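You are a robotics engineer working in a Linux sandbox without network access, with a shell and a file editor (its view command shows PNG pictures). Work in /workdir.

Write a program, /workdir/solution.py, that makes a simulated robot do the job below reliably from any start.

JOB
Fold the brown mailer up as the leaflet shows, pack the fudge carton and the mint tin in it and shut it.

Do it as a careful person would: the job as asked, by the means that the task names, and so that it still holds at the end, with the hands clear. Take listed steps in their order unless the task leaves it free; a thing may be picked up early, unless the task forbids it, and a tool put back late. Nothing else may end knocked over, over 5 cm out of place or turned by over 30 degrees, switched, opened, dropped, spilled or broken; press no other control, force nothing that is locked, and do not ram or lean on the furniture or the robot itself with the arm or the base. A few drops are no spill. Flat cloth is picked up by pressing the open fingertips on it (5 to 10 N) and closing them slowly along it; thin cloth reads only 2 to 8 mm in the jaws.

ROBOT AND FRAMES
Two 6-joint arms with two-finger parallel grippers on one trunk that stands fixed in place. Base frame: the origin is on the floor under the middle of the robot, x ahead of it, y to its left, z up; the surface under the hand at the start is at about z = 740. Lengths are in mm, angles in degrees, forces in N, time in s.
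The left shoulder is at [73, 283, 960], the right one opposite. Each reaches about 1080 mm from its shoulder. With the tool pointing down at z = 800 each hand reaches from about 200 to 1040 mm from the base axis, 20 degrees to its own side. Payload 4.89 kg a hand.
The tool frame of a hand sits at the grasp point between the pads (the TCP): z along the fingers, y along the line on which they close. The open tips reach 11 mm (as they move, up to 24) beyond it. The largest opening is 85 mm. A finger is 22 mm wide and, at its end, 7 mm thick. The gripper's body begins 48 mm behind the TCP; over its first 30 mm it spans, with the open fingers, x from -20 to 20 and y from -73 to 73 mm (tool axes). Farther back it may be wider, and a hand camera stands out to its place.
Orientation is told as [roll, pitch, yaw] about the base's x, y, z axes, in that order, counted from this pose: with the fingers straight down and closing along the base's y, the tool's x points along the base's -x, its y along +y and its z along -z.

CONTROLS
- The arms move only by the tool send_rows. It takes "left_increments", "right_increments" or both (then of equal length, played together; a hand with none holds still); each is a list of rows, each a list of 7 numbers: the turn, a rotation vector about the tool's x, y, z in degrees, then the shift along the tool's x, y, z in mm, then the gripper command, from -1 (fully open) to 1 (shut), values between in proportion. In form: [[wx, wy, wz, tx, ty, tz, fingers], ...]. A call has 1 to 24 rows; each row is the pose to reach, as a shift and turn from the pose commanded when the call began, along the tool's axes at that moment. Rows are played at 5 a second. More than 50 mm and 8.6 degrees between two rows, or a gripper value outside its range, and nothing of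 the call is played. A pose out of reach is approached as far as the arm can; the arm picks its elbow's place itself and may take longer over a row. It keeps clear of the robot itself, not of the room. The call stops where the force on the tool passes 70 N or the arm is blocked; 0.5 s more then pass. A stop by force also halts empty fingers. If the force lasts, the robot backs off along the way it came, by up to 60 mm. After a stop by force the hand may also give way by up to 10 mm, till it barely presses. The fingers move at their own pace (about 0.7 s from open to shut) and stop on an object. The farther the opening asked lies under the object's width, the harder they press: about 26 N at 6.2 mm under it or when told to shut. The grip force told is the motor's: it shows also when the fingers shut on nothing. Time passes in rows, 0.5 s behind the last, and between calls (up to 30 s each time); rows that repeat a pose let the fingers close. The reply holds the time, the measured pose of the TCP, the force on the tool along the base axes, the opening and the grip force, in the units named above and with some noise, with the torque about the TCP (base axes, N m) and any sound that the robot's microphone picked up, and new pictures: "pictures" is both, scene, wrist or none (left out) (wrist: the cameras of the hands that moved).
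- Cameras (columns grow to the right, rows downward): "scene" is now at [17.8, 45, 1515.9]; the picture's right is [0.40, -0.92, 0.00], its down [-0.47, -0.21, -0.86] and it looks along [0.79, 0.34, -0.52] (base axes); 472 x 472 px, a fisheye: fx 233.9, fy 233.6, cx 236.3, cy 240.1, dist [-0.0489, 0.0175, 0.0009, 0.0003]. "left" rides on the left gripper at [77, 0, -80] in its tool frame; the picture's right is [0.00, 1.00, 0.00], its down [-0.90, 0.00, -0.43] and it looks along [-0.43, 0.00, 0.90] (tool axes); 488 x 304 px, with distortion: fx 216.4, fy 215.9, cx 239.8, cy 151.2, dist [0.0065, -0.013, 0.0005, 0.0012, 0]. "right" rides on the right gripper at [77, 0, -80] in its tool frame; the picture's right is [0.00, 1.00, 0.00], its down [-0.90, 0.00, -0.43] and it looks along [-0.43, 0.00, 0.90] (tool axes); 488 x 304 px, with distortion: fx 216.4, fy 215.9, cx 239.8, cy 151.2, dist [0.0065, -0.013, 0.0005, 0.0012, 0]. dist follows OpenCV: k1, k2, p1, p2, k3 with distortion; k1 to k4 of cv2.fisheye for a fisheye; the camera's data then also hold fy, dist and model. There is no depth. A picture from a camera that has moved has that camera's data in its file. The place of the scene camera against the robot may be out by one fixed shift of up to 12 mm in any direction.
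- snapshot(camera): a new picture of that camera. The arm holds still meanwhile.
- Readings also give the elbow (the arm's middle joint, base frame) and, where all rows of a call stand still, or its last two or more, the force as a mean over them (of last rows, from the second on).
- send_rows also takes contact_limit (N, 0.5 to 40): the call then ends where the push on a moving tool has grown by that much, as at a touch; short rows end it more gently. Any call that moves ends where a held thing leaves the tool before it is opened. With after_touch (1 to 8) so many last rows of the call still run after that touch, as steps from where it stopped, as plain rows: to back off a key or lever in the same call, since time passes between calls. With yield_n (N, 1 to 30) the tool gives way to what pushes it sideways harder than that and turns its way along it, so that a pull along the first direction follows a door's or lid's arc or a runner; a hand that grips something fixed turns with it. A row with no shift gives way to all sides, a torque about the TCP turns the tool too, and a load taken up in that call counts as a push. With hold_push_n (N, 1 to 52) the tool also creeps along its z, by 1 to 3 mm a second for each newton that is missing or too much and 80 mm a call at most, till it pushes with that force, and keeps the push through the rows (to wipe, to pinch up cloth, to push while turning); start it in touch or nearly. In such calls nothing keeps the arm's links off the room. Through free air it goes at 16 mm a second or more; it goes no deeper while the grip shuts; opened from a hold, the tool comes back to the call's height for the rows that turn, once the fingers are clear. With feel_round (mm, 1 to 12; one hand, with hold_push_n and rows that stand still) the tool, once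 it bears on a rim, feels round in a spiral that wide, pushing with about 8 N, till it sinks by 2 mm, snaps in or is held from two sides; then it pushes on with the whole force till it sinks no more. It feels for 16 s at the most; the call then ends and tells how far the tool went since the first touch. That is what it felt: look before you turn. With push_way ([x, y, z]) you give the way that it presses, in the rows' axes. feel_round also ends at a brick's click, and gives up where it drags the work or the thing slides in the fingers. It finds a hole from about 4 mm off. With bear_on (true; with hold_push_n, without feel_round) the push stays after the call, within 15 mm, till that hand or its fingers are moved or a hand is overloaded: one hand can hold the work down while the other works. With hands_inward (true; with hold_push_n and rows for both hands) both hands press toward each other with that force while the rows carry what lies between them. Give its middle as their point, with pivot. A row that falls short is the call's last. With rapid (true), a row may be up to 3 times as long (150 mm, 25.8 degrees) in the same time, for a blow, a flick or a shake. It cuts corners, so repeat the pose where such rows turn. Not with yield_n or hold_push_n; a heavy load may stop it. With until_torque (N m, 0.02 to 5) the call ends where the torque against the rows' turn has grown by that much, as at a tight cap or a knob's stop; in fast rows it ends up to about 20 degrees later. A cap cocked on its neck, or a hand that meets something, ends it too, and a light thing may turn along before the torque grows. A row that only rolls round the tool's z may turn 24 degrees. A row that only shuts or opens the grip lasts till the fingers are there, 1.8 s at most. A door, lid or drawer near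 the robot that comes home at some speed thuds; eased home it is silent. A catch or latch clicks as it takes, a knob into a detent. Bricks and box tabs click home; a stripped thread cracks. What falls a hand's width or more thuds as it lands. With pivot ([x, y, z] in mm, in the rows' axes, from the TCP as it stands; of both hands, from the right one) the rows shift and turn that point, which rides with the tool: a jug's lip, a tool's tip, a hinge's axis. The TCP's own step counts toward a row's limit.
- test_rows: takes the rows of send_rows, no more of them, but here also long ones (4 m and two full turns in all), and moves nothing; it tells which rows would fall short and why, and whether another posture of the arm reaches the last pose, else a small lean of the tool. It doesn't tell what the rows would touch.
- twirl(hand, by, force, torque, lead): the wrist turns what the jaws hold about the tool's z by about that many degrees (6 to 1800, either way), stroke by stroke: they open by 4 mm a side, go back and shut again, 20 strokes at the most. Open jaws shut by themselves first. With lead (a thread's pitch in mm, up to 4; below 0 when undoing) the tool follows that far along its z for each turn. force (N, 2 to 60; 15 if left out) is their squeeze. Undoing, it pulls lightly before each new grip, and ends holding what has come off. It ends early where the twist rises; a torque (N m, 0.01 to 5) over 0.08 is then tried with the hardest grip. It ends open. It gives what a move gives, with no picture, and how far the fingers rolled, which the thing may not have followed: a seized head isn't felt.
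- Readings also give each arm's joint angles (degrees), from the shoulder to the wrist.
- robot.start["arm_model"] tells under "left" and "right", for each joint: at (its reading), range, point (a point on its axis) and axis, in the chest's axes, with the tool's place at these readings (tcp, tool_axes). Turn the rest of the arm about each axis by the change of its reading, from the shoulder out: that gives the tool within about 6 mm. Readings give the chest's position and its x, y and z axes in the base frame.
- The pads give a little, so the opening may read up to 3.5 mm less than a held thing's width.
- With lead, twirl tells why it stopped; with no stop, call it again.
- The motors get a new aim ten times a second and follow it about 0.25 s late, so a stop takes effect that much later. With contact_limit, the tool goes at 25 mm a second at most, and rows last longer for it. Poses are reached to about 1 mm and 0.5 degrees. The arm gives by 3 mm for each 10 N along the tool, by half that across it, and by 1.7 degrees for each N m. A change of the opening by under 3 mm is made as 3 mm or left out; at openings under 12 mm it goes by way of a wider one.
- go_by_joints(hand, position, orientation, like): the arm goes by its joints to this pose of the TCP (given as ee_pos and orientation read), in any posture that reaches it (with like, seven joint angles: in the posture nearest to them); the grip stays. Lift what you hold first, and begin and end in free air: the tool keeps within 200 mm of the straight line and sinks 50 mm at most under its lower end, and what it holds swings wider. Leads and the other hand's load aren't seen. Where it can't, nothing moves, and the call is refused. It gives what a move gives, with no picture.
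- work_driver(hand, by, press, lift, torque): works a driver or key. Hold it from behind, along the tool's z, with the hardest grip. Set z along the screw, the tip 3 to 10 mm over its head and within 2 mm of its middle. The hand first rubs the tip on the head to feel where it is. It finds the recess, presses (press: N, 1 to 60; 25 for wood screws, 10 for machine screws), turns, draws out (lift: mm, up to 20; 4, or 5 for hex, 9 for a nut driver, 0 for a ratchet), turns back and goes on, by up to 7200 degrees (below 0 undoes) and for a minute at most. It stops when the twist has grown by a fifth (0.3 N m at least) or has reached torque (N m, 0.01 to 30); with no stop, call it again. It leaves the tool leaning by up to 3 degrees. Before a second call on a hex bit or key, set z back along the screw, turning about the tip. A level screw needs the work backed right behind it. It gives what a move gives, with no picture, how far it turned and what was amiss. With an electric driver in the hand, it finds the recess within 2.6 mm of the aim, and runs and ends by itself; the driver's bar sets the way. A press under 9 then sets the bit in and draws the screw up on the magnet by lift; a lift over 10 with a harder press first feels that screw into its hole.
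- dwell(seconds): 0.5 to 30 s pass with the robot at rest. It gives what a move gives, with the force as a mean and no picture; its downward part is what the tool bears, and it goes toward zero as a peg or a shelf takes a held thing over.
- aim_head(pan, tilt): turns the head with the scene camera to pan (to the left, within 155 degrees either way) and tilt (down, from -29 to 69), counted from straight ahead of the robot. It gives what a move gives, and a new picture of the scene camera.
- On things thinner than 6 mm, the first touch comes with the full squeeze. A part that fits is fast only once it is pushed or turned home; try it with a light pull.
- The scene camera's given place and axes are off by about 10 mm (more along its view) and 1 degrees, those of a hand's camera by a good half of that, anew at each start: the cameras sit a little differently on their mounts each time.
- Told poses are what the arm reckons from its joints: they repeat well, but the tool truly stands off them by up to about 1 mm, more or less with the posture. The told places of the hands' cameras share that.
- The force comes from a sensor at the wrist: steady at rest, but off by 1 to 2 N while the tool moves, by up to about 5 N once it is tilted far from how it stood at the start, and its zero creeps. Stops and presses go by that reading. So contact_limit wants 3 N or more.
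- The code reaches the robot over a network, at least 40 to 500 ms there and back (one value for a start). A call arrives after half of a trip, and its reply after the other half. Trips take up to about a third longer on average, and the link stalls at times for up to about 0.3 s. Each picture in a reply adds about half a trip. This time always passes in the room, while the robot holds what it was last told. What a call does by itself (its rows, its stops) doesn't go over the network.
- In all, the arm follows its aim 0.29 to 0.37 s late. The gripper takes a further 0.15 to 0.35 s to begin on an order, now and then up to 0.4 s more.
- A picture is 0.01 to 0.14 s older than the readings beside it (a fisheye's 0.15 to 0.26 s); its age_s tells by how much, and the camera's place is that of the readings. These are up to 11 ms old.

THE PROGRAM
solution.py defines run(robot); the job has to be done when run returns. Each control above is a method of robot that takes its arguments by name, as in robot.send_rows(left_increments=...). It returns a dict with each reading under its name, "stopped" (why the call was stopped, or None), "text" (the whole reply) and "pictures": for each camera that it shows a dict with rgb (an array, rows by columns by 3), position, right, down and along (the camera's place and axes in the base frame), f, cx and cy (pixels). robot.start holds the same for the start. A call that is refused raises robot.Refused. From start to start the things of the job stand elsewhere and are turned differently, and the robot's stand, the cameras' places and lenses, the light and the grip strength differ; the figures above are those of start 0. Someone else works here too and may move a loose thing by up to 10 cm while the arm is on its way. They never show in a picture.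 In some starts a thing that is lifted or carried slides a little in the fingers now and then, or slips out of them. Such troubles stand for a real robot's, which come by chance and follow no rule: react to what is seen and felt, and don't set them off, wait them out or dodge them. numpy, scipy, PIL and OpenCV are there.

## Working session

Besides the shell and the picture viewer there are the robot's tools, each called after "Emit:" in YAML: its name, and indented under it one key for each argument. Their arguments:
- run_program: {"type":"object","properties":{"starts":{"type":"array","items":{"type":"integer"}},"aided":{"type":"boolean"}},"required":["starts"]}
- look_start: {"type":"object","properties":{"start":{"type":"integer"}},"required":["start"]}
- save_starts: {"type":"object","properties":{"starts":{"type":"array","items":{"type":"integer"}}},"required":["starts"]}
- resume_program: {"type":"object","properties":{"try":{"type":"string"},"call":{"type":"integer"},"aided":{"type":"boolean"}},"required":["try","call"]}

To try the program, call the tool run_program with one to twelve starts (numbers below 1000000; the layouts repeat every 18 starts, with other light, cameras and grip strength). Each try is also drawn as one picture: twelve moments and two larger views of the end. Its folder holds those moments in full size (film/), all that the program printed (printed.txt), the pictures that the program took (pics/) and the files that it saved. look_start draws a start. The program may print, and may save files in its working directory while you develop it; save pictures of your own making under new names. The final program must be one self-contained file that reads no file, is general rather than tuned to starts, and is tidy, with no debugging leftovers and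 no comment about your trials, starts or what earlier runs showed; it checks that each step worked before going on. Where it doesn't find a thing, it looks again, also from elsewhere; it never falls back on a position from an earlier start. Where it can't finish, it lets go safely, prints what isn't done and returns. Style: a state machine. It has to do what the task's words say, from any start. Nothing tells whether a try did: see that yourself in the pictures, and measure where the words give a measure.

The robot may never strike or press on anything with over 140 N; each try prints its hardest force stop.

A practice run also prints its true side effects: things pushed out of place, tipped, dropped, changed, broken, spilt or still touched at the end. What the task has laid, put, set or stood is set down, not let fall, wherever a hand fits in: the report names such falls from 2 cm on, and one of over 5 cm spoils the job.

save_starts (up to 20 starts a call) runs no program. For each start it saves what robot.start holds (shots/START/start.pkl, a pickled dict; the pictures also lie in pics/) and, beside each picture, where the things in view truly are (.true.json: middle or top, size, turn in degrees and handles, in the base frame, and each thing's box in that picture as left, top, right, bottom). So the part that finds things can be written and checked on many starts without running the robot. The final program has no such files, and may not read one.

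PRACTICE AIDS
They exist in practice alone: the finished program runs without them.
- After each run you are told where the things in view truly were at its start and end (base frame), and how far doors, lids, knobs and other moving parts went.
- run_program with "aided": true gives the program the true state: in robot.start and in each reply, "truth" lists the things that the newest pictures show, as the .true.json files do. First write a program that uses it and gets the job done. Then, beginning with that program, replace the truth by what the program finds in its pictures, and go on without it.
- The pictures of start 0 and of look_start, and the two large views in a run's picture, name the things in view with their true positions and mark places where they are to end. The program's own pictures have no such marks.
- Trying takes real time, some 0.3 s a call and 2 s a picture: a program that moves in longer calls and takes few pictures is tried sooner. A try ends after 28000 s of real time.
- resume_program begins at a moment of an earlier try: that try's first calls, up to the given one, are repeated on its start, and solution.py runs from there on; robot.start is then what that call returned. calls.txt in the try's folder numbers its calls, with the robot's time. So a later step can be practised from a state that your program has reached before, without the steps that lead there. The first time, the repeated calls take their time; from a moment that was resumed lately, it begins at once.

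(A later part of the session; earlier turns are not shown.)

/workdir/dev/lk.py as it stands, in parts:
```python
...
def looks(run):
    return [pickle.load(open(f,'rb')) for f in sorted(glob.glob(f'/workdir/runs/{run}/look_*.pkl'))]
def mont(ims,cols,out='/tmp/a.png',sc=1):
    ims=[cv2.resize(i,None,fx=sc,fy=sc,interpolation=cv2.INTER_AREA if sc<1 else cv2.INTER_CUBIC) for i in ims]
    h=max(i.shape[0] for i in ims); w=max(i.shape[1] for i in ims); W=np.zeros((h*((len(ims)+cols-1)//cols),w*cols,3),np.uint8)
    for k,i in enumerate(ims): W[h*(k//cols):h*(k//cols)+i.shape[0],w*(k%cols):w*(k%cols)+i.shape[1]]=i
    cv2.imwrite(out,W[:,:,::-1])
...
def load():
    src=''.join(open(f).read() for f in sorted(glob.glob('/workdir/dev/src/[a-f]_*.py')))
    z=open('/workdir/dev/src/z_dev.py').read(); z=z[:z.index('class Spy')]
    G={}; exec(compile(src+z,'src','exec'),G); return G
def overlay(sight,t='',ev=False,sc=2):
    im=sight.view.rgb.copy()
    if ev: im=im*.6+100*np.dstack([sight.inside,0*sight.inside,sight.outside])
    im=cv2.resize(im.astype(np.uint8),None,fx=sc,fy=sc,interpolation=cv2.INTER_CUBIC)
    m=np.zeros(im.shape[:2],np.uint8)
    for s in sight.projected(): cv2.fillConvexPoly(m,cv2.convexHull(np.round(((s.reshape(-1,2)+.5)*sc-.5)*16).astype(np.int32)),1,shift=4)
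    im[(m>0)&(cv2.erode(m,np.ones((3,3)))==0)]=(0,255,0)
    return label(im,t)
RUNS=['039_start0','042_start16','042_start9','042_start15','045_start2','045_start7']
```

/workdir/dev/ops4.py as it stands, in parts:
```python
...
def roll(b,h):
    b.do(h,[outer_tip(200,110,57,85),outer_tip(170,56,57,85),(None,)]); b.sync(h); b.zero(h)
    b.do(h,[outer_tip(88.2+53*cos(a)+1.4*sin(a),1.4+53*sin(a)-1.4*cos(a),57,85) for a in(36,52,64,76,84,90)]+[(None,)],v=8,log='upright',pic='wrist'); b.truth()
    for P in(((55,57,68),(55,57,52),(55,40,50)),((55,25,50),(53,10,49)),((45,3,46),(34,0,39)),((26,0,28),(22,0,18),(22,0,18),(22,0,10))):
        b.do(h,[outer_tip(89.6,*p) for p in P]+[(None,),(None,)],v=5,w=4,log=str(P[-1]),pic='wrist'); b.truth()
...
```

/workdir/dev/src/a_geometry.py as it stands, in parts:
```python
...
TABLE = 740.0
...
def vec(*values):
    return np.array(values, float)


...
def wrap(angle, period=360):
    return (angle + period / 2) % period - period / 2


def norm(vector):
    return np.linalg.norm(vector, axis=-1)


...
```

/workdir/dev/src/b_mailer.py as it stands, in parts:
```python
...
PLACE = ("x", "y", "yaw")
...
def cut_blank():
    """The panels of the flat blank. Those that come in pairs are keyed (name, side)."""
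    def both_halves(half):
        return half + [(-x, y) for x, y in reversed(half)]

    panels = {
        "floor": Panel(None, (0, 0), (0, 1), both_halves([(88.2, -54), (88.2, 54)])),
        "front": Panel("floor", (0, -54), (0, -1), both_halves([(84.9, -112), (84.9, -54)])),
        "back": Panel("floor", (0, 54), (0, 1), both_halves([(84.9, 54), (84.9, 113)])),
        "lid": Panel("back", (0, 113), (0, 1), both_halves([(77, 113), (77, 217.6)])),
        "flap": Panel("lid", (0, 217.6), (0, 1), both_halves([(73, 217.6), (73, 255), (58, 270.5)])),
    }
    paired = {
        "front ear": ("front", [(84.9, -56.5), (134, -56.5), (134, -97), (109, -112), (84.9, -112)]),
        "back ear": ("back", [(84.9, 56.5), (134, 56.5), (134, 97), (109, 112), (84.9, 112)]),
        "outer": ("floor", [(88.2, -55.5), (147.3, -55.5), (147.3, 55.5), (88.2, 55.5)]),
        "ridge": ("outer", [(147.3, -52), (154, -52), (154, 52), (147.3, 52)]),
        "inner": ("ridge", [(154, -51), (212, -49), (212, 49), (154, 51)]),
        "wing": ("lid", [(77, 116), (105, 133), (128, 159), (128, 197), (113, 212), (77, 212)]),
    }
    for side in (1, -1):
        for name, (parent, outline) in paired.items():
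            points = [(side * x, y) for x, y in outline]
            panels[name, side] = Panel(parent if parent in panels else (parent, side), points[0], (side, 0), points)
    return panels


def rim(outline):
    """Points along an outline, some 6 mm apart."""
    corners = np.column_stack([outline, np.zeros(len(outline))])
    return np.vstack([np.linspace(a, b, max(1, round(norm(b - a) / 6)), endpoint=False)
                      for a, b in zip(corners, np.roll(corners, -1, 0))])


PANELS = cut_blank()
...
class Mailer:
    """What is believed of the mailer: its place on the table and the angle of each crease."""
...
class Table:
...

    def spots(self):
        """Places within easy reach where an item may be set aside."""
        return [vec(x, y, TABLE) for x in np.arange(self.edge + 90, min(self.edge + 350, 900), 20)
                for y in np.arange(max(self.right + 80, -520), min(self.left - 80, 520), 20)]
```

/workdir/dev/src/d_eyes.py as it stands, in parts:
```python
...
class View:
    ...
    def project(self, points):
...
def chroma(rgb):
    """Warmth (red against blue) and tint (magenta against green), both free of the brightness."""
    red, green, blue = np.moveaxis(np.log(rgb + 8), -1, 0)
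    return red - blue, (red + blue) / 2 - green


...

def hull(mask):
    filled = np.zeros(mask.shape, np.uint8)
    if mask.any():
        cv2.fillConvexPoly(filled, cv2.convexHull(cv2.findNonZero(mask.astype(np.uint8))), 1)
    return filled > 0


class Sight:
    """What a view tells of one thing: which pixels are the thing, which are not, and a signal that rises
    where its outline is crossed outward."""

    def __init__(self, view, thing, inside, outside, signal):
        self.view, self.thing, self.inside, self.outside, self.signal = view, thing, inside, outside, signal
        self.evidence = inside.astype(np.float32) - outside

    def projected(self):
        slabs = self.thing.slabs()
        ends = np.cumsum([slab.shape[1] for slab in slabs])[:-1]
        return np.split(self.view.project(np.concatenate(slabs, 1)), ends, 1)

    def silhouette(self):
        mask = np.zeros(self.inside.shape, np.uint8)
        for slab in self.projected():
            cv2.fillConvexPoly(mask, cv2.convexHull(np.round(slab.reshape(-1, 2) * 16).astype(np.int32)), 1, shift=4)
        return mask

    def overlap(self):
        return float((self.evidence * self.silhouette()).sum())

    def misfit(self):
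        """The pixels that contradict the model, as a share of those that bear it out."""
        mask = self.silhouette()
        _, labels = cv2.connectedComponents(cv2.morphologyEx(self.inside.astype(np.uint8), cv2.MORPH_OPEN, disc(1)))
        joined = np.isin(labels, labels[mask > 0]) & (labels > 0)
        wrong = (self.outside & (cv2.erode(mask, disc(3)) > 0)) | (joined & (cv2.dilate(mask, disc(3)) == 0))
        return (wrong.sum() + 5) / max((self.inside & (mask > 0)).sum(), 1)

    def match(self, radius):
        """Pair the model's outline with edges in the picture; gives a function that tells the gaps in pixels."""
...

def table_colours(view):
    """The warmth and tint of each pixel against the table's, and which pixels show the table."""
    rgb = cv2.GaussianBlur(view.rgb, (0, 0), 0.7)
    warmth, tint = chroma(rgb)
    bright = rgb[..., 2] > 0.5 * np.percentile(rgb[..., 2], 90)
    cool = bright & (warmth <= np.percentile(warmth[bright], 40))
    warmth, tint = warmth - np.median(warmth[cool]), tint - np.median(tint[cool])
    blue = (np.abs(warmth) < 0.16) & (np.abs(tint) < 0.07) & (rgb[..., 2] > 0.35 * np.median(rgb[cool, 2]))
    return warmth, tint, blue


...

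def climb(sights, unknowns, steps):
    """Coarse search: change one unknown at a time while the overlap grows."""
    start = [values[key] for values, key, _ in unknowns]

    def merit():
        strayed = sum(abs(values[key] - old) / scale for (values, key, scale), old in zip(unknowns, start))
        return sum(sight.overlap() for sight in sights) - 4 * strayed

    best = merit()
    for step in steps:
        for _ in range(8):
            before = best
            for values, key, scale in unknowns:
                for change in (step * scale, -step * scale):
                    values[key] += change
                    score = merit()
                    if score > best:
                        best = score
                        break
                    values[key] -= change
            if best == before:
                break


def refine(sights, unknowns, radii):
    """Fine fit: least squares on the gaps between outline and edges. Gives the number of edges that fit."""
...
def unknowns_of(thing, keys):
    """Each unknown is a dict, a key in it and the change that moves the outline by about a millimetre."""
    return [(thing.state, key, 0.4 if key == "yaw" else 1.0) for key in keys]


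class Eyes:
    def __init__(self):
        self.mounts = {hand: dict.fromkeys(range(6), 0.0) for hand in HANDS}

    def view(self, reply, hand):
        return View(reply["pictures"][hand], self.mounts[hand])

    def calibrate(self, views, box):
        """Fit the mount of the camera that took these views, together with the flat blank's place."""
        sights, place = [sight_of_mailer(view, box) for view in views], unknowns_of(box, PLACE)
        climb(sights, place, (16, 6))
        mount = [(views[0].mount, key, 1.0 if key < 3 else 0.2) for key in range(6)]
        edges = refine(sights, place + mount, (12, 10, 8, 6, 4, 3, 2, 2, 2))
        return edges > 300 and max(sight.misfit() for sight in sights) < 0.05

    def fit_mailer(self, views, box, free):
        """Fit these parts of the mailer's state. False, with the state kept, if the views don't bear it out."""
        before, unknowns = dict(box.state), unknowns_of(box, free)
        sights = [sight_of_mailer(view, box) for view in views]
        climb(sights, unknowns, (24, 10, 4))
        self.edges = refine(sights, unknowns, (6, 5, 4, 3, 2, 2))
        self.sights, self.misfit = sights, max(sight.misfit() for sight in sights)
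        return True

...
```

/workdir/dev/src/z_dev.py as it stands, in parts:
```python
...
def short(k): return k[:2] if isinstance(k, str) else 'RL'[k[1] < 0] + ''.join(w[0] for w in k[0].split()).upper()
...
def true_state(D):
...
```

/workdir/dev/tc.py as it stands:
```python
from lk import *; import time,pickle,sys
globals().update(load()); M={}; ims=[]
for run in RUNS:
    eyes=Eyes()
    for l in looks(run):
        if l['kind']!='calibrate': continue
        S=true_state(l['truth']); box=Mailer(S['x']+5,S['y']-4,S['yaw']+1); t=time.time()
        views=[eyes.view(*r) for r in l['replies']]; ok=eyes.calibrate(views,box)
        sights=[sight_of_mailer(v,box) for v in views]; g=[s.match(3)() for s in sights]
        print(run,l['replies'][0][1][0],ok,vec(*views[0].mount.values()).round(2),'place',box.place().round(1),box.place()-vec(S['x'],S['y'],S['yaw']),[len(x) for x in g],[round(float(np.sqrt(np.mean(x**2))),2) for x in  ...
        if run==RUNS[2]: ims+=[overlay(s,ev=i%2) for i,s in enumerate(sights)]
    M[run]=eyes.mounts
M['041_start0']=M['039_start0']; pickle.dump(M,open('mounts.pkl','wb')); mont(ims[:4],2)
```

View /tmp/a.png

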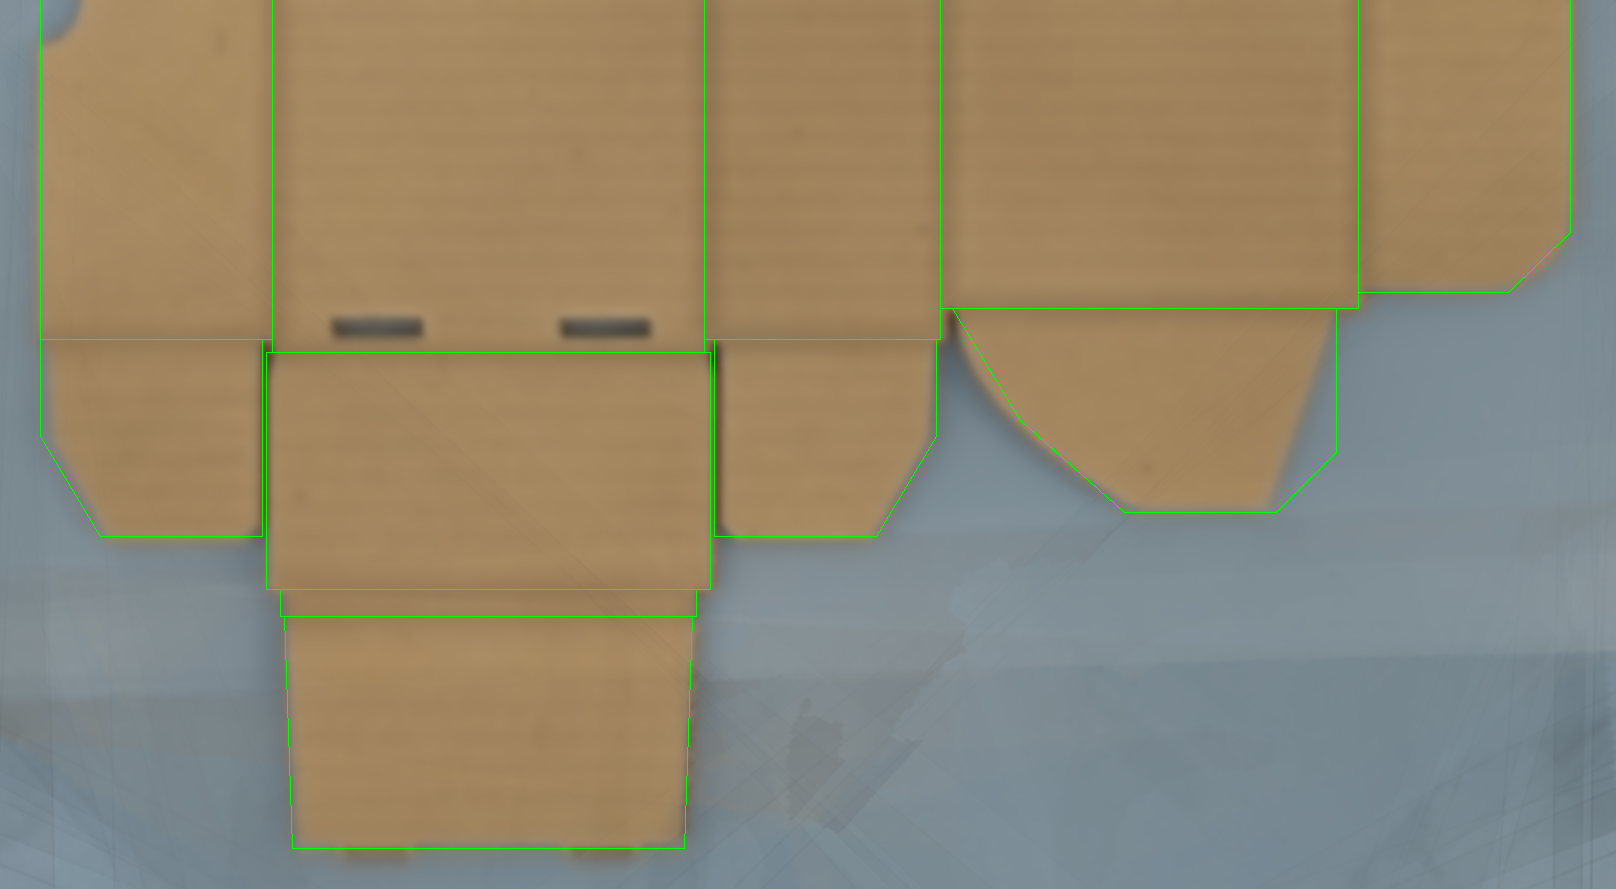

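```bash
cd /workdir/dev; python3 - <<'E'
p='src/b_mailer.py'; s=open(p).read()
s=s.replace("[(73, 217.6), (73, 255), (58, 270.5)]","[(73, 217.6), (73, 252), (67, 264.5), (55, 270.5)]")
s=s.replace('''        "front ear": ("front", [(84.9, -56.5), (134, -56.5), (134, -97), (109, -112), (84.9, -112)]),
        "back ear": ("back", [(84.9, 56.5), (134, 56.5), (134, 97), (109, 112), (84.9, 112)]),
''','''        "front ear": ("front", [(x, -y) for x, y in ear]),
        "back ear": ("back", ear),
''').replace('''    paired = {
''','''    ear = [(84.9, 56.5), (134.5, 56.5), (134.5, 96), (110, 109.5), (84.9, 111)]
    paired = {
''')
s=s.replace("[(77, 116), (105, 133), (128, 159), (128, 197), (113, 212), (77, 212)]","[(77, 116), (93, 120), (110, 135), (127.5, 160), (127.5, 194), (77, 212)]")
s=s.replace('''    def spots(self):''','''    def top(self, margin):
        """Points round the table's top, so far inside its edge."""
        near, far = self.edge + margin, self.edge + 600
        return rim([(near, self.right), (far, self.right), (far, self.left), (near, self.left)]) + Z * TABLE

    def spots(self):''')
open(p,'w').write(s)
p='src/d_eyes.py'; s=open(p).read()
a=s.index("def hull(mask):"); b=s.index("class Sight:")
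s=s[:a]+'''def cover(view, outlines):
    """The pixels within any of these convex outlines."""
    mask = np.zeros(view.rgb.shape[:2], np.uint8)
    for pixels in outlines:
        cv2.fillConvexPoly(mask, cv2.convexHull(np.round(pixels.reshape(-1, 2) * 16).astype(np.int32)), 1, shift=4)
    return mask


'''+s[b:]
a=s.index("        mask = np.zeros(self.inside.shape, np.uint8)"); b=s.index("    def overlap(")
s=s[:a]+"        return cover(self.view, self.projected())\n\n"+s[b:]
a=s.index("def table_colours(view):"); b=s.index("def climb(")
s=s[:a]+'''def colours(view, table):
    """The warmth, tint and light of each pixel against the table's, and which pixels look toward the table."""
    rgb = cv2.GaussianBlur(view.rgb, (0, 0), 0.7)
    top = cover(view, [view.project(table.top(12))]) > 0
    warmth, tint = chroma(rgb)
    bright = top & (rgb[..., 2] > 0.5 * np.percentile(rgb[top, 2], 90))
    cool = bright & (warmth <= np.percentile(warmth[bright], 10) + 0.12)
    light = rgb.max(2)
    return warmth - np.median(warmth[cool]), tint - np.median(tint[cool]), light / np.median(light[cool]), top


def sight_of_mailer(view, table, box):
    """The floor has the card's colour, so card counts only where the table lies behind it."""
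    warmth, tint, light, top = colours(view, table)
    card = top & (warmth > 0.45) & (np.abs(tint) < 0.15) & (light > 0.45)
    blue = top & (np.abs(warmth) < 0.18) & (np.abs(tint) < 0.07) & (light > 0.35)
    red, _, signal = np.moveaxis(view.rgb, -1, 0)
    return Sight(view, box, card, blue, signal - red * signal[card].sum() / (red[card].sum() + 1))


'''+s[b:]
s=s.replace("sight_of_mailer(view, box) for","sight_of_mailer(view, self.table, box) for")
s=s.replace('''        self.mounts = {hand''','''        self.table = None
        self.mounts = {hand''')
open(p,'w').write(s)
E
cat >> lk.py <<'E'
EDGE={0:512,16:612,9:412,15:612,2:562,7:462}
def eyes_for(G,run,mounts=True):
    e=G['Eyes'](); e.table=G['Table'](EDGE[int(run.split('start')[1])%18]+5,-620,620)
    if mounts: e.mounts=pickle.load(open('/workdir/dev/mounts.pkl','rb'))[run]
    return e
E
sed -i 's/    eyes=Eyes()$/    eyes=eyes_for(globals(),run,False)/; s/sight_of_mailer(v,box)/sight_of_mailer(v,eyes.table,box)/' tc.py
cat >> tc.py <<'E'
from collections import defaultdict
R=defaultdict(list); names=np.concatenate([[f"{n if isinstance(n,str) else n[0]} {k}" for k,(a,b) in enumerate(zip(np.array(p.outline),np.roll(p.outline,-1,0))) for _ in range(max(1,round(norm(b-a)/6)))] for n,p in PANELS.items()])
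for run in RUNS:
    eyes=eyes_for(globals(),run)
    for l in looks(run):
        if l['kind']!='calibrate': continue
        S=true_state(l['truth']); box=Mailer(S['x'],S['y'],S['yaw']); views=[eyes.view(*r) for r in l['replies']]; eyes.calibrate(views,box)
        for v in views:
            m=sight_of_mailer(v,eyes.table,box).match(4); c=dict(zip(m.__code__.co_freevars,[x.cell_contents for x in m.__closure__]))
            for i,g in zip(c['index'],m()): R[names[i]].append(g)
print('; '.join(f'{k} n{len(v)} {np.median(v):.1f}~{np.std(v):.1f}' for k,v in sorted(R.items()) if len(v)>40))
E
python3 tc.py
```

```text
039_start0 r True [-2.1 -3.9 -7.2 -0.4  0.5 -0.1] place [663.8  59.8 178. ] [-0.2  0.8  0.3] [201, 152, 204, 162] [0.54, 0.67, 0.52, 0.68] 0.01 [0.001, 0.001, 0.008, 0.001] 0.5s
039_start0 l True [ 8.2 -6.6  7.7 -0.2  0.4 -0.3] place [664.5  59.3 177.6] [ 0.5  0.3 -0.1] [199, 160, 206, 122] [0.53, 0.62, 0.59, 0.52] 0.01 [0.001, 0.01, 0.002, 0.002] 0.5s
042_start16 r True [ 2.9 -0.4  4.9  0.5  0.6  0. ] place [765.  -48.   -2.4] [-0.   1.   0.5] [205, 147, 214, 138] [0.44, 0.56, 0.56, 0.46] 0.03 [0.001, 0.004, 0.003, 0.003] 0.5s
042_start16 l True [ -0.6   2.6 -12.    0.9   0.1  -0. ] place [765.2 -49.6  -3. ] [ 0.2 -0.6 -0.1] [192, 153, 197, 173] [0.49, 0.57, 0.55, 0.61] 0.04 [0.001, 0.0, 0.007, 0.0] 0.5s
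042_start9 r True [-4.1 -0.9  7.1 -0.3  0.4 -0.8] place [583.6  51.2 179. ] [-0.4  1.2  0.7] [215, 158, 188, 184] [0.6, 0.73, 0.65, 0.69] -0.02 [0.001, 0.001, 0.0, 0.001] 0.5s
042_start9 l True [ 1.5  8.1 -8.1 -0.   0.2 -0.4] place [583.9  50.2 178.6] [-0.1  0.2  0.3] [199, 161, 193, 151] [0.63, 0.75, 0.6, 0.65] -0.05 [0.001, 0.004, 0.002, 0.003] 0.5s
042_start15 r True [ 5.1 -1.3  5.7 -0.4  0.2  0.1] place [754.1 -50.5   6.2] [ 1.1 -0.5  0.4] [187, 120, 173, 111] [0.49, 0.54, 0.52, 0.53] 0.01 [0.001, 0.005, 0.046, 0.004] 0.5s
042_start15 l True [ 8.6  3.   3.1 -0.3  0.1 -0.3] place [752.9 -50.7   5.7] [-0.1 -0.7 -0.1] [176, 127, 169, 133] [0.48, 0.67, 0.57, 0.74] 0.02 [0.001, 0.0, 0.012, 0.0] 0.5s
045_start2 r True [-2.   4.7 -5.1  0.5  0.7 -0.3] place [699.8 -49.6   2.5] [ 0.8 -0.6  0.2] [172, 137, 196, 113] [0.54, 0.64, 0.57, 0.53] 0.0 [0.001, 0.005, 0.041, 0.005] 0.5s
045_start2 l True [ 0.2 -1.8 -5.8  0.1 -0.2  0.2] place [698.9 -50.5   1.9] [-0.1 -1.5 -0.4] [173, 132, 186, 149] [0.47, 0.58, 0.59, 0.64] 0.02 [0.001, 0.0, 0.016, 0.0] 0.5s
045_start7 r True [-2.5  1.7 -2.3  0.1 -0.4 -0.6] place [ 613.2   45.3 -176.8] [0.2 0.3 0.3] [193, 146, 200, 162] [0.44, 0.61, 0.52, 0.63] 0.02 [0.001, 0.0, 0.0, 0.0] 0.5s
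045_start7 l True [ 6.5  9.3 12.1 -0.6  0.3  0.2] place [ 613.4   45.7 -177.3] [ 0.4  0.7 -0.2] [197, 151, 170, 124] [0.59, 0.63, 0.56, 0.59] 0.03 [0.001, 0.001, 0.0, 0.004] 0.5s
back ear 1 n376 -0.3~0.5; back ear 2 n385 0.0~0.4; back ear 3 n363 -0.3~0.5; flap 0 n211 0.2~0.3; flap 1 n82 0.3~0.4; flap 2 n76 0.2~0.5; flap 3 n662 -0.2~0.3; flap 4 n78 0.0~0.4; flap 5 n80 0.3~0.5; flap 6 n246 0.3~0.3; front 3 n960 -0.3~1.1; front ear 1 n318 -0.2~0.6; front ear 2 n318 0.5~0.5; front ear 3 n297 0.4~0.4; inner 0 n362 0.2~0.4; inner 1 n609 0.1~0.9; inner 2 n326 -0.0~0.5; lid 1 n41 -0.4~0.4; lid 2 n50 -0.5~0.4; outer 0 n63 0.1~0.4; outer 2 n121 -0.2~0.5; ridge 2 n46 0.4~0.2; wing 0 n51 -0.2~0.7; wing 1 n383 -0.3~0.6; wing 2 n424 -0.1~0.4; wing 3 n385 0.3~0.4; wing 4 n686 0.1~0.4
```

```bash
cd /workdir/dev; python3 - <<'E'
p='src/d_eyes.py'; s=open(p).read()
a=s.index("    def calibrate("); b=s.index("    def fit_mailer(")
s=s[:a]+'''    def calibrate(self, views, box):
        """Fit the cameras' mounts together with the flat blank's place."""
        sights, place = [sight_of_mailer(view, self.table, box) for view in views], unknowns_of(box, PLACE)
        climb(sights, place, (16, 6))
        mounts = [(mount, key, 1.0 if key < 3 else 0.2) for mount in self.mounts.values() for key in mount]
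        edges = refine(sights, place + mounts, (12, 10, 8, 6, 4, 3, 2, 2, 2))
        return edges > 80 * len(views) and max(sight.misfit() for sight in sights) < 0.1

'''+s[b:]
open(p,'w').write(s)
E
cat > tc.py <<'E'
from lk import *; import time,pickle,sys
globals().update(load()); M={}; ims=[]
for run in RUNS:
    eyes=eyes_for(globals(),run,False); L=looks(run); C=[i for i,l in enumerate(L) if l['kind']=='calibrate']; l=L[C[0]]
    S=true_state(l['truth']); box=Mailer(S['x']+5,S['y']-4,S['yaw']+1); t=time.time()
    views=[eyes.view(*r) for i in C+[C[-1]+1] for r in L[i]['replies']]; ok=eyes.calibrate(views,box)
    sights=[sight_of_mailer(v,eyes.table,box) for v in views]; g=[s.match(3)() for s in sights]
    print(run,ok,[vec(*m.values()) for m in eyes.mounts.values()],box.place()-vec(S['x'],S['y'],S['yaw']),[round(float(np.sqrt(np.mean(x**2))),2) for x in g],'%.1fs'%(time.time()-t))
    M[run]=eyes.mounts
M['041_start0']=M['039_start0']; pickle.dump(M,open('mounts.pkl','wb'))
E
python3 tc.py
cat > tm.py <<'E'
from lk import *; import time,pickle,sys
globals().update(load()); ims=[]
show=[a for a in sys.argv[1:] if ':' in a]
for run in RUNS[1:]+['041_start0']:
    if len(sys.argv)>1 and not any(a.split(':')[0]==run.split('start')[1] for a in sys.argv[1:]): continue
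    eyes=eyes_for(globals(),run); print(run)
    for l in looks(run):
        if l['kind']!='mailer' or show and f"{run.split('start')[1]}:{l['n']}" not in show: continue
        S=true_state(l['truth']); box=Mailer(0,0,0); box.state.update(l['before']); t=time.time()
        views=[eyes.view(*r) for r in l['replies']]; ok=eyes.fit_mailer(views,box,l['free'])
        if not show and l['state']=='line_up' and max(abs(wrap(box[k]-S[k])) for k in PLACE)<1.2 and eyes.misfit<.02: continue
        print(' ',l['n'],l['state'][:8],ok and '' ,'%.3f'%eyes.misfit,eyes.edges,*['%s%+.1f'%(short(k),wrap(box[k]-S[k])) if k in S else '%s=%.0f'%(short(k),box[k]) for k in l['free']])
        if show: ims+=[overlay(s,f"{l['n']}",ev='ev' in sys.argv) for s in eyes.sights]
if ims: mont(ims,2)
E
python3 tm.py 16 9 2
```

```text
039_start0 True [array([ 7.5, -6.7,  7.7, -0.2,  0.5, -0.4]), array([-1.6, -4.1, -7.3, -0.4,  0.4,  0.1])] [0.2 0.6 0.1] [0.58, 0.67, 0.53, 0.68, 0.53, 0.65, 0.62, 0.56, 0.57, 0.43] 1.6s
042_start16 True [array([ -1.3,   2.1, -12.4,   0.9,   0.2,  -0.1]), array([ 3.4, -1. ,  4.6,  0.5,  0.4,  0.5])] [-0.2  0.2 -0. ] [0.56, 0.67, 0.62, 0.6, 0.57, 0.61, 0.61, 0.81, 0.47, 0.54] 1.6s
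042_start9 True [array([ 1.3,  7.6, -8.1, -0. ,  0.3, -0.4]), array([-3.1, -1. ,  6.8, -0.3,  0.2, -0.4])] [0.1 0.7 0.3] [0.61, 0.84, 0.67, 0.79, 0.66, 0.77, 0.63, 0.67, 0.55, 0.66] 1.8s
042_start15 True [array([ 8.4,  2.7,  2.8, -0.4,  0.2, -0.5]), array([ 5.7, -1.2,  5.7, -0.3,  0.1,  0.4])] [ 0.5 -0.6  0.2] [0.51, 0.55, 0.54, 0.57, 0.52, 0.65, 0.56, 0.74, 0.48, 0.52] 1.7s
045_start2 True [array([-0.4, -2. , -6. ,  0.1, -0.1, -0.1]), array([-1.1,  4.2, -5.3,  0.5,  0.5, -0. ])] [ 0.4 -1.1 -0.1] [0.52, 0.68, 0.57, 0.67, 0.52, 0.65, 0.6, 0.7, 0.53, 0.55] 1.8s
045_start7 True [array([ 6.3,  9.7, 12.2, -0.6,  0.4, -0.1]), array([-2.1,  1.8, -2.3,  0.1, -0.5, -0.5])] [0.2 0.5 0.2] [0.49, 0.6, 0.53, 0.65, 0.61, 0.63, 0.56, 0.6, 0.6, 0.45] 2.2s
042_start16
  97 take_hol  0.009 176 x+1.1 y+0.2 ya+0.4 fr-2.3 ba+2.6 li-2.8
  103 take_hol  0.017 127 x-0.7 y+0.2 ya+0.0 ba-0.5 li+1.0
  116 ears  0.004 157 x-0.8 y+0.4 ya-0.0 ba-1.4 li+2.5 LFE+0.7 LBE-4.0
  122 ears  0.000 131 x-1.1 y+0.7 ya+0.1 ba-0.4 li+0.8
  135 ears  0.000 160 x-0.6 y+1.5 ya+0.1 ba+0.1 li-0.6 RFE+1.0 RBE-5.7
  142 straight  0.000 155 x-0.3 y+1.3 ya+0.0 ba+0.2 li-0.3 RBE+9.0
  155 outer_wa  0.000 168 x-0.7 y+1.3 ya+0.1 ba-0.1 li-0.1 RO=49 RR=52
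  161 outer_wa  0.056 148 x-1.1 y-0.1 ya+0.2 ba-0.4 li+0.2
  174 outer_wa  0.071 139 x-0.4 y+0.4 ya+0.2 ba-0.4 li+0.3 LO=49 LR=52
  193 inner_wa  0.008 97 x-4.6 y+0.8 ya-0.1 ba-3.0 li+5.7 LO=92
  199 inner_wa  0.000 108 x-0.9 y+0.7 ya+0.4 ba+0.6 li+1.5
  215 inner_wa  0.000 123 x-2.0 y+1.4 ya+0.2 ba+0.9 li+0.9 RO=89
  220 pack_car  0.000 151 x-0.0 y-0.1 ya-0.0 li+0.7
  231 pack_car  0.000 156 x-0.6 y+0.2 ya+0.3 li+0.8
  246 push_car  0.105 155 x+0.7 y+0.4 ya+0.4 li+0.3
  258 push_car  0.106 155 x+0.5 y-0.1 ya+0.5 li+0.5
  264 pack_tin  0.000 162 x+0.5 y+1.1 ya+0.2 li+0.3
  275 pack_tin  0.000 159 x+0.4 y+1.4 ya+0.2 li+0.3
  290 pack_tin  0.000 159 x+0.5 y+1.1 ya+0.2 li+0.3
  295 wing  0.000 156 x+0.6 y-0.1 ya+0.5 li+0.6 fl-0.3
  312 wing  0.001 156 li+1.0 LW=92
  317 wing  0.000 153 x+0.6 y+1.0 ya-0.4 li+2.3 fl-1.2
  334 wing  0.001 201 li+1.9 RW-0.0
  348 shut  0.003 289 x-0.9 y+1.1 ya-0.0 li+1.8 fl-1.2
  361 shut  0.000 170 x-0.1 y+1.2 ya+0.6 li-1.5
042_start9
  91 take_hol  0.020 162 x+0.1 y+1.0 ya+0.3 fr-0.4 ba-1.2 li+2.4
  97 take_hol  0.022 132 x+0.0 y+1.3 ya+0.3 ba-1.1 li+1.4
  110 ears  0.025 154 x-0.2 y+0.1 ya+0.0 ba-0.3 li+0.0 RFE+0.4 RBE-3.2
  116 ears  0.001 118 x-0.5 y+0.2 ya+0.4 ba-0.3 li+0.3
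  129 ears  0.001 151 x-0.4 y+0.5 ya+0.5 ba-0.9 li+1.2 LFE+1.5 LBE-6.5
  136 straight  0.056 154 x-0.8 y-1.0 ya+0.3 ba-3.8 li+6.0 LBE+9.0
  149 outer_wa  0.052 182 x+0.4 y+0.2 ya+0.4 ba+1.3 li-2.9 LO=50 LR=52
  155 outer_wa  0.000 143 x-0.2 y-0.2 ya+0.3 ba-1.7 li+1.6
  168 outer_wa  0.049 168 x+0.5 y+1.2 ya+0.0 ba-0.1 li-1.0 RO=48 RR=54
  187 inner_wa  0.032 58 x-11.7 y+3.6 ya-0.0 ba-8.8 li+7.2 RO=98
  193 inner_wa  0.022 145 x-1.0 y-1.1 ya+0.1 ba-0.4 li+2.0
  206 inner_wa  0.001 121 x-0.5 y-0.4 ya+0.1 ba+0.8 li+1.3 LO=89
  211 pack_car  0.001 159 x+0.9 y+0.0 ya+0.6 li+1.0
  225 push_car  0.014 157 x+1.1 y+0.1 ya+0.4 li+0.3
  237 push_car  0.018 162 x+1.2 y+0.2 ya+0.4 li+0.6
  243 pack_tin  0.001 132 x+1.6 y+1.0 ya+0.1 li+0.9
  256 pack_tin  0.001 133 x+1.8 y+1.2 ya+0.4 li+1.1
  271 pack_tin  0.001 141 x+1.7 y+1.3 ya+0.2 li+0.9
  276 wing  0.133 154 x+1.5 y+0.4 ya+0.3 li+1.2 fl-40.9
  293 wing  0.064 148 li-0.1 LW-1.4
  298 wing  0.000 130 x+1.7 y+1.3 ya+0.3 li+2.0 fl-1.8
  315 wing  0.001 206 li+1.9 RW-3.3
045_start2
  5 line_up  0.042 253 x+0.7 y-1.2 ya+0.1
  14 line_up  0.033 280 x+0.3 y-1.5 ya-0.2
  23 line_up  0.037 326 x+0.5 y-1.5 ya-0.1
  46 line_up  0.039 327 x+0.4 y-1.4 ya-0.1
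  82 take_hol  0.026 121 x+13.7 y-1.1 ya+0.3 fr-20.4 ba+15.2 li-15.3
  88 take_hol  0.012 138 x-0.6 y-1.5 ya+0.1 ba-0.5 li+1.2
  101 ears  0.007 168 x-0.3 y-0.8 ya+0.2 ba+0.2 li-0.1 LFE-0.2 LBE-3.9
  107 ears  0.059 143 x-0.1 y-0.4 ya+0.1 ba-0.8 li+1.4
  120 ears  0.050 164 x+0.3 y-0.8 ya-0.1 ba-0.1 li+0.1 RFE-0.1 RBE-5.5
  127 straight  0.104 46 x+23.0 y+6.9 ya-7.8 ba+7.8 li-3.9 RBE+8.1
  140 outer_wa  0.096 197 x+0.4 y-0.6 ya+0.0 ba-0.2 li+0.3 RO=48 RR=53
  146 outer_wa  0.022 143 x-0.7 y-0.7 ya-0.0 ba-0.6 li+0.7
  159 outer_wa  0.029 137 x+0.1 y-0.9 ya+0.1 ba-0.7 li+0.4 LO=50 LR=53
  178 inner_wa  0.099 49 x-18.7 y-8.2 ya+0.1 ba-13.0 li+10.5 LO=73
  184 inner_wa  0.099 120 x+0.2 y-1.0 ya+0.7 ba+0.5 li+1.5
  197 inner_wa  0.110 128 x-0.6 y-0.1 ya+0.5 ba+1.3 li+0.0 RO=89
  202 pack_car  0.000 151 x-0.2 y-1.6 ya+0.4 li+0.5
  217 push_car  0.000 153 x+0.4 y-1.6 ya+0.0 li+0.1
  229 push_car  0.000 151 x+0.5 y-0.9 ya-0.1 li+0.3
  235 pack_tin  0.035 153 x+1.6 y+0.6 ya-0.3 li+0.6
  246 pack_tin  0.043 158 x+1.7 y+0.1 ya-0.3 li+0.6
  261 pack_tin  0.042 165 x+1.8 y+0.3 ya-0.3 li+0.8
  266 wing  0.000 150 x+1.0 y-0.7 ya-0.2 li+0.6 fl-1.2
  283 wing  0.001 183 li+1.1 LW-5.3
  288 wing  0.037 149 x+1.7 y-0.2 ya-0.2 li+2.4 fl-0.9
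  305 wing  0.052 196 li+1.8 RW-3.3
  319 shut  0.051 342 x+0.1 y-0.9 ya+0.4 li+1.3 fl-0.9
  332 shut  0.000 167 x+0.2 y-0.3 ya+0.4 li-1.1
```

```bash
cd /workdir/dev; sed -i 's/if ims: mont(ims,2)/if ims: mont(ims,3,sc=.65)/' tm.py; python3 tm.py 2:82 2:127 2:178 9:187 9:276 16:246 16:174 2:305 9:136 ev
```

```text
042_start16
  174 outer_wa  0.071 139 x-0.4 y+0.4 ya+0.2 ba-0.4 li+0.3 LO=49 LR=52
  246 push_car  0.105 155 x+0.7 y+0.4 ya+0.4 li+0.3
042_start9
  136 straight  0.056 154 x-0.8 y-1.0 ya+0.3 ba-3.8 li+6.0 LBE+9.0
  187 inner_wa  0.032 58 x-11.7 y+3.6 ya-0.0 ba-8.8 li+7.2 RO=98
  276 wing  0.133 154 x+1.5 y+0.4 ya+0.3 li+1.2 fl-40.9
045_start2
  82 take_hol  0.026 121 x+13.7 y-1.1 ya+0.3 fr-20.4 ba+15.2 li-15.3
  127 straight  0.104 46 x+23.0 y+6.9 ya-7.8 ba+7.8 li-3.9 RBE+8.1
  178 inner_wa  0.099 49 x-18.7 y-8.2 ya+0.1 ba-13.0 li+10.5 LO=73
  305 wing  0.052 196 li+1.8 RW-3.3
```

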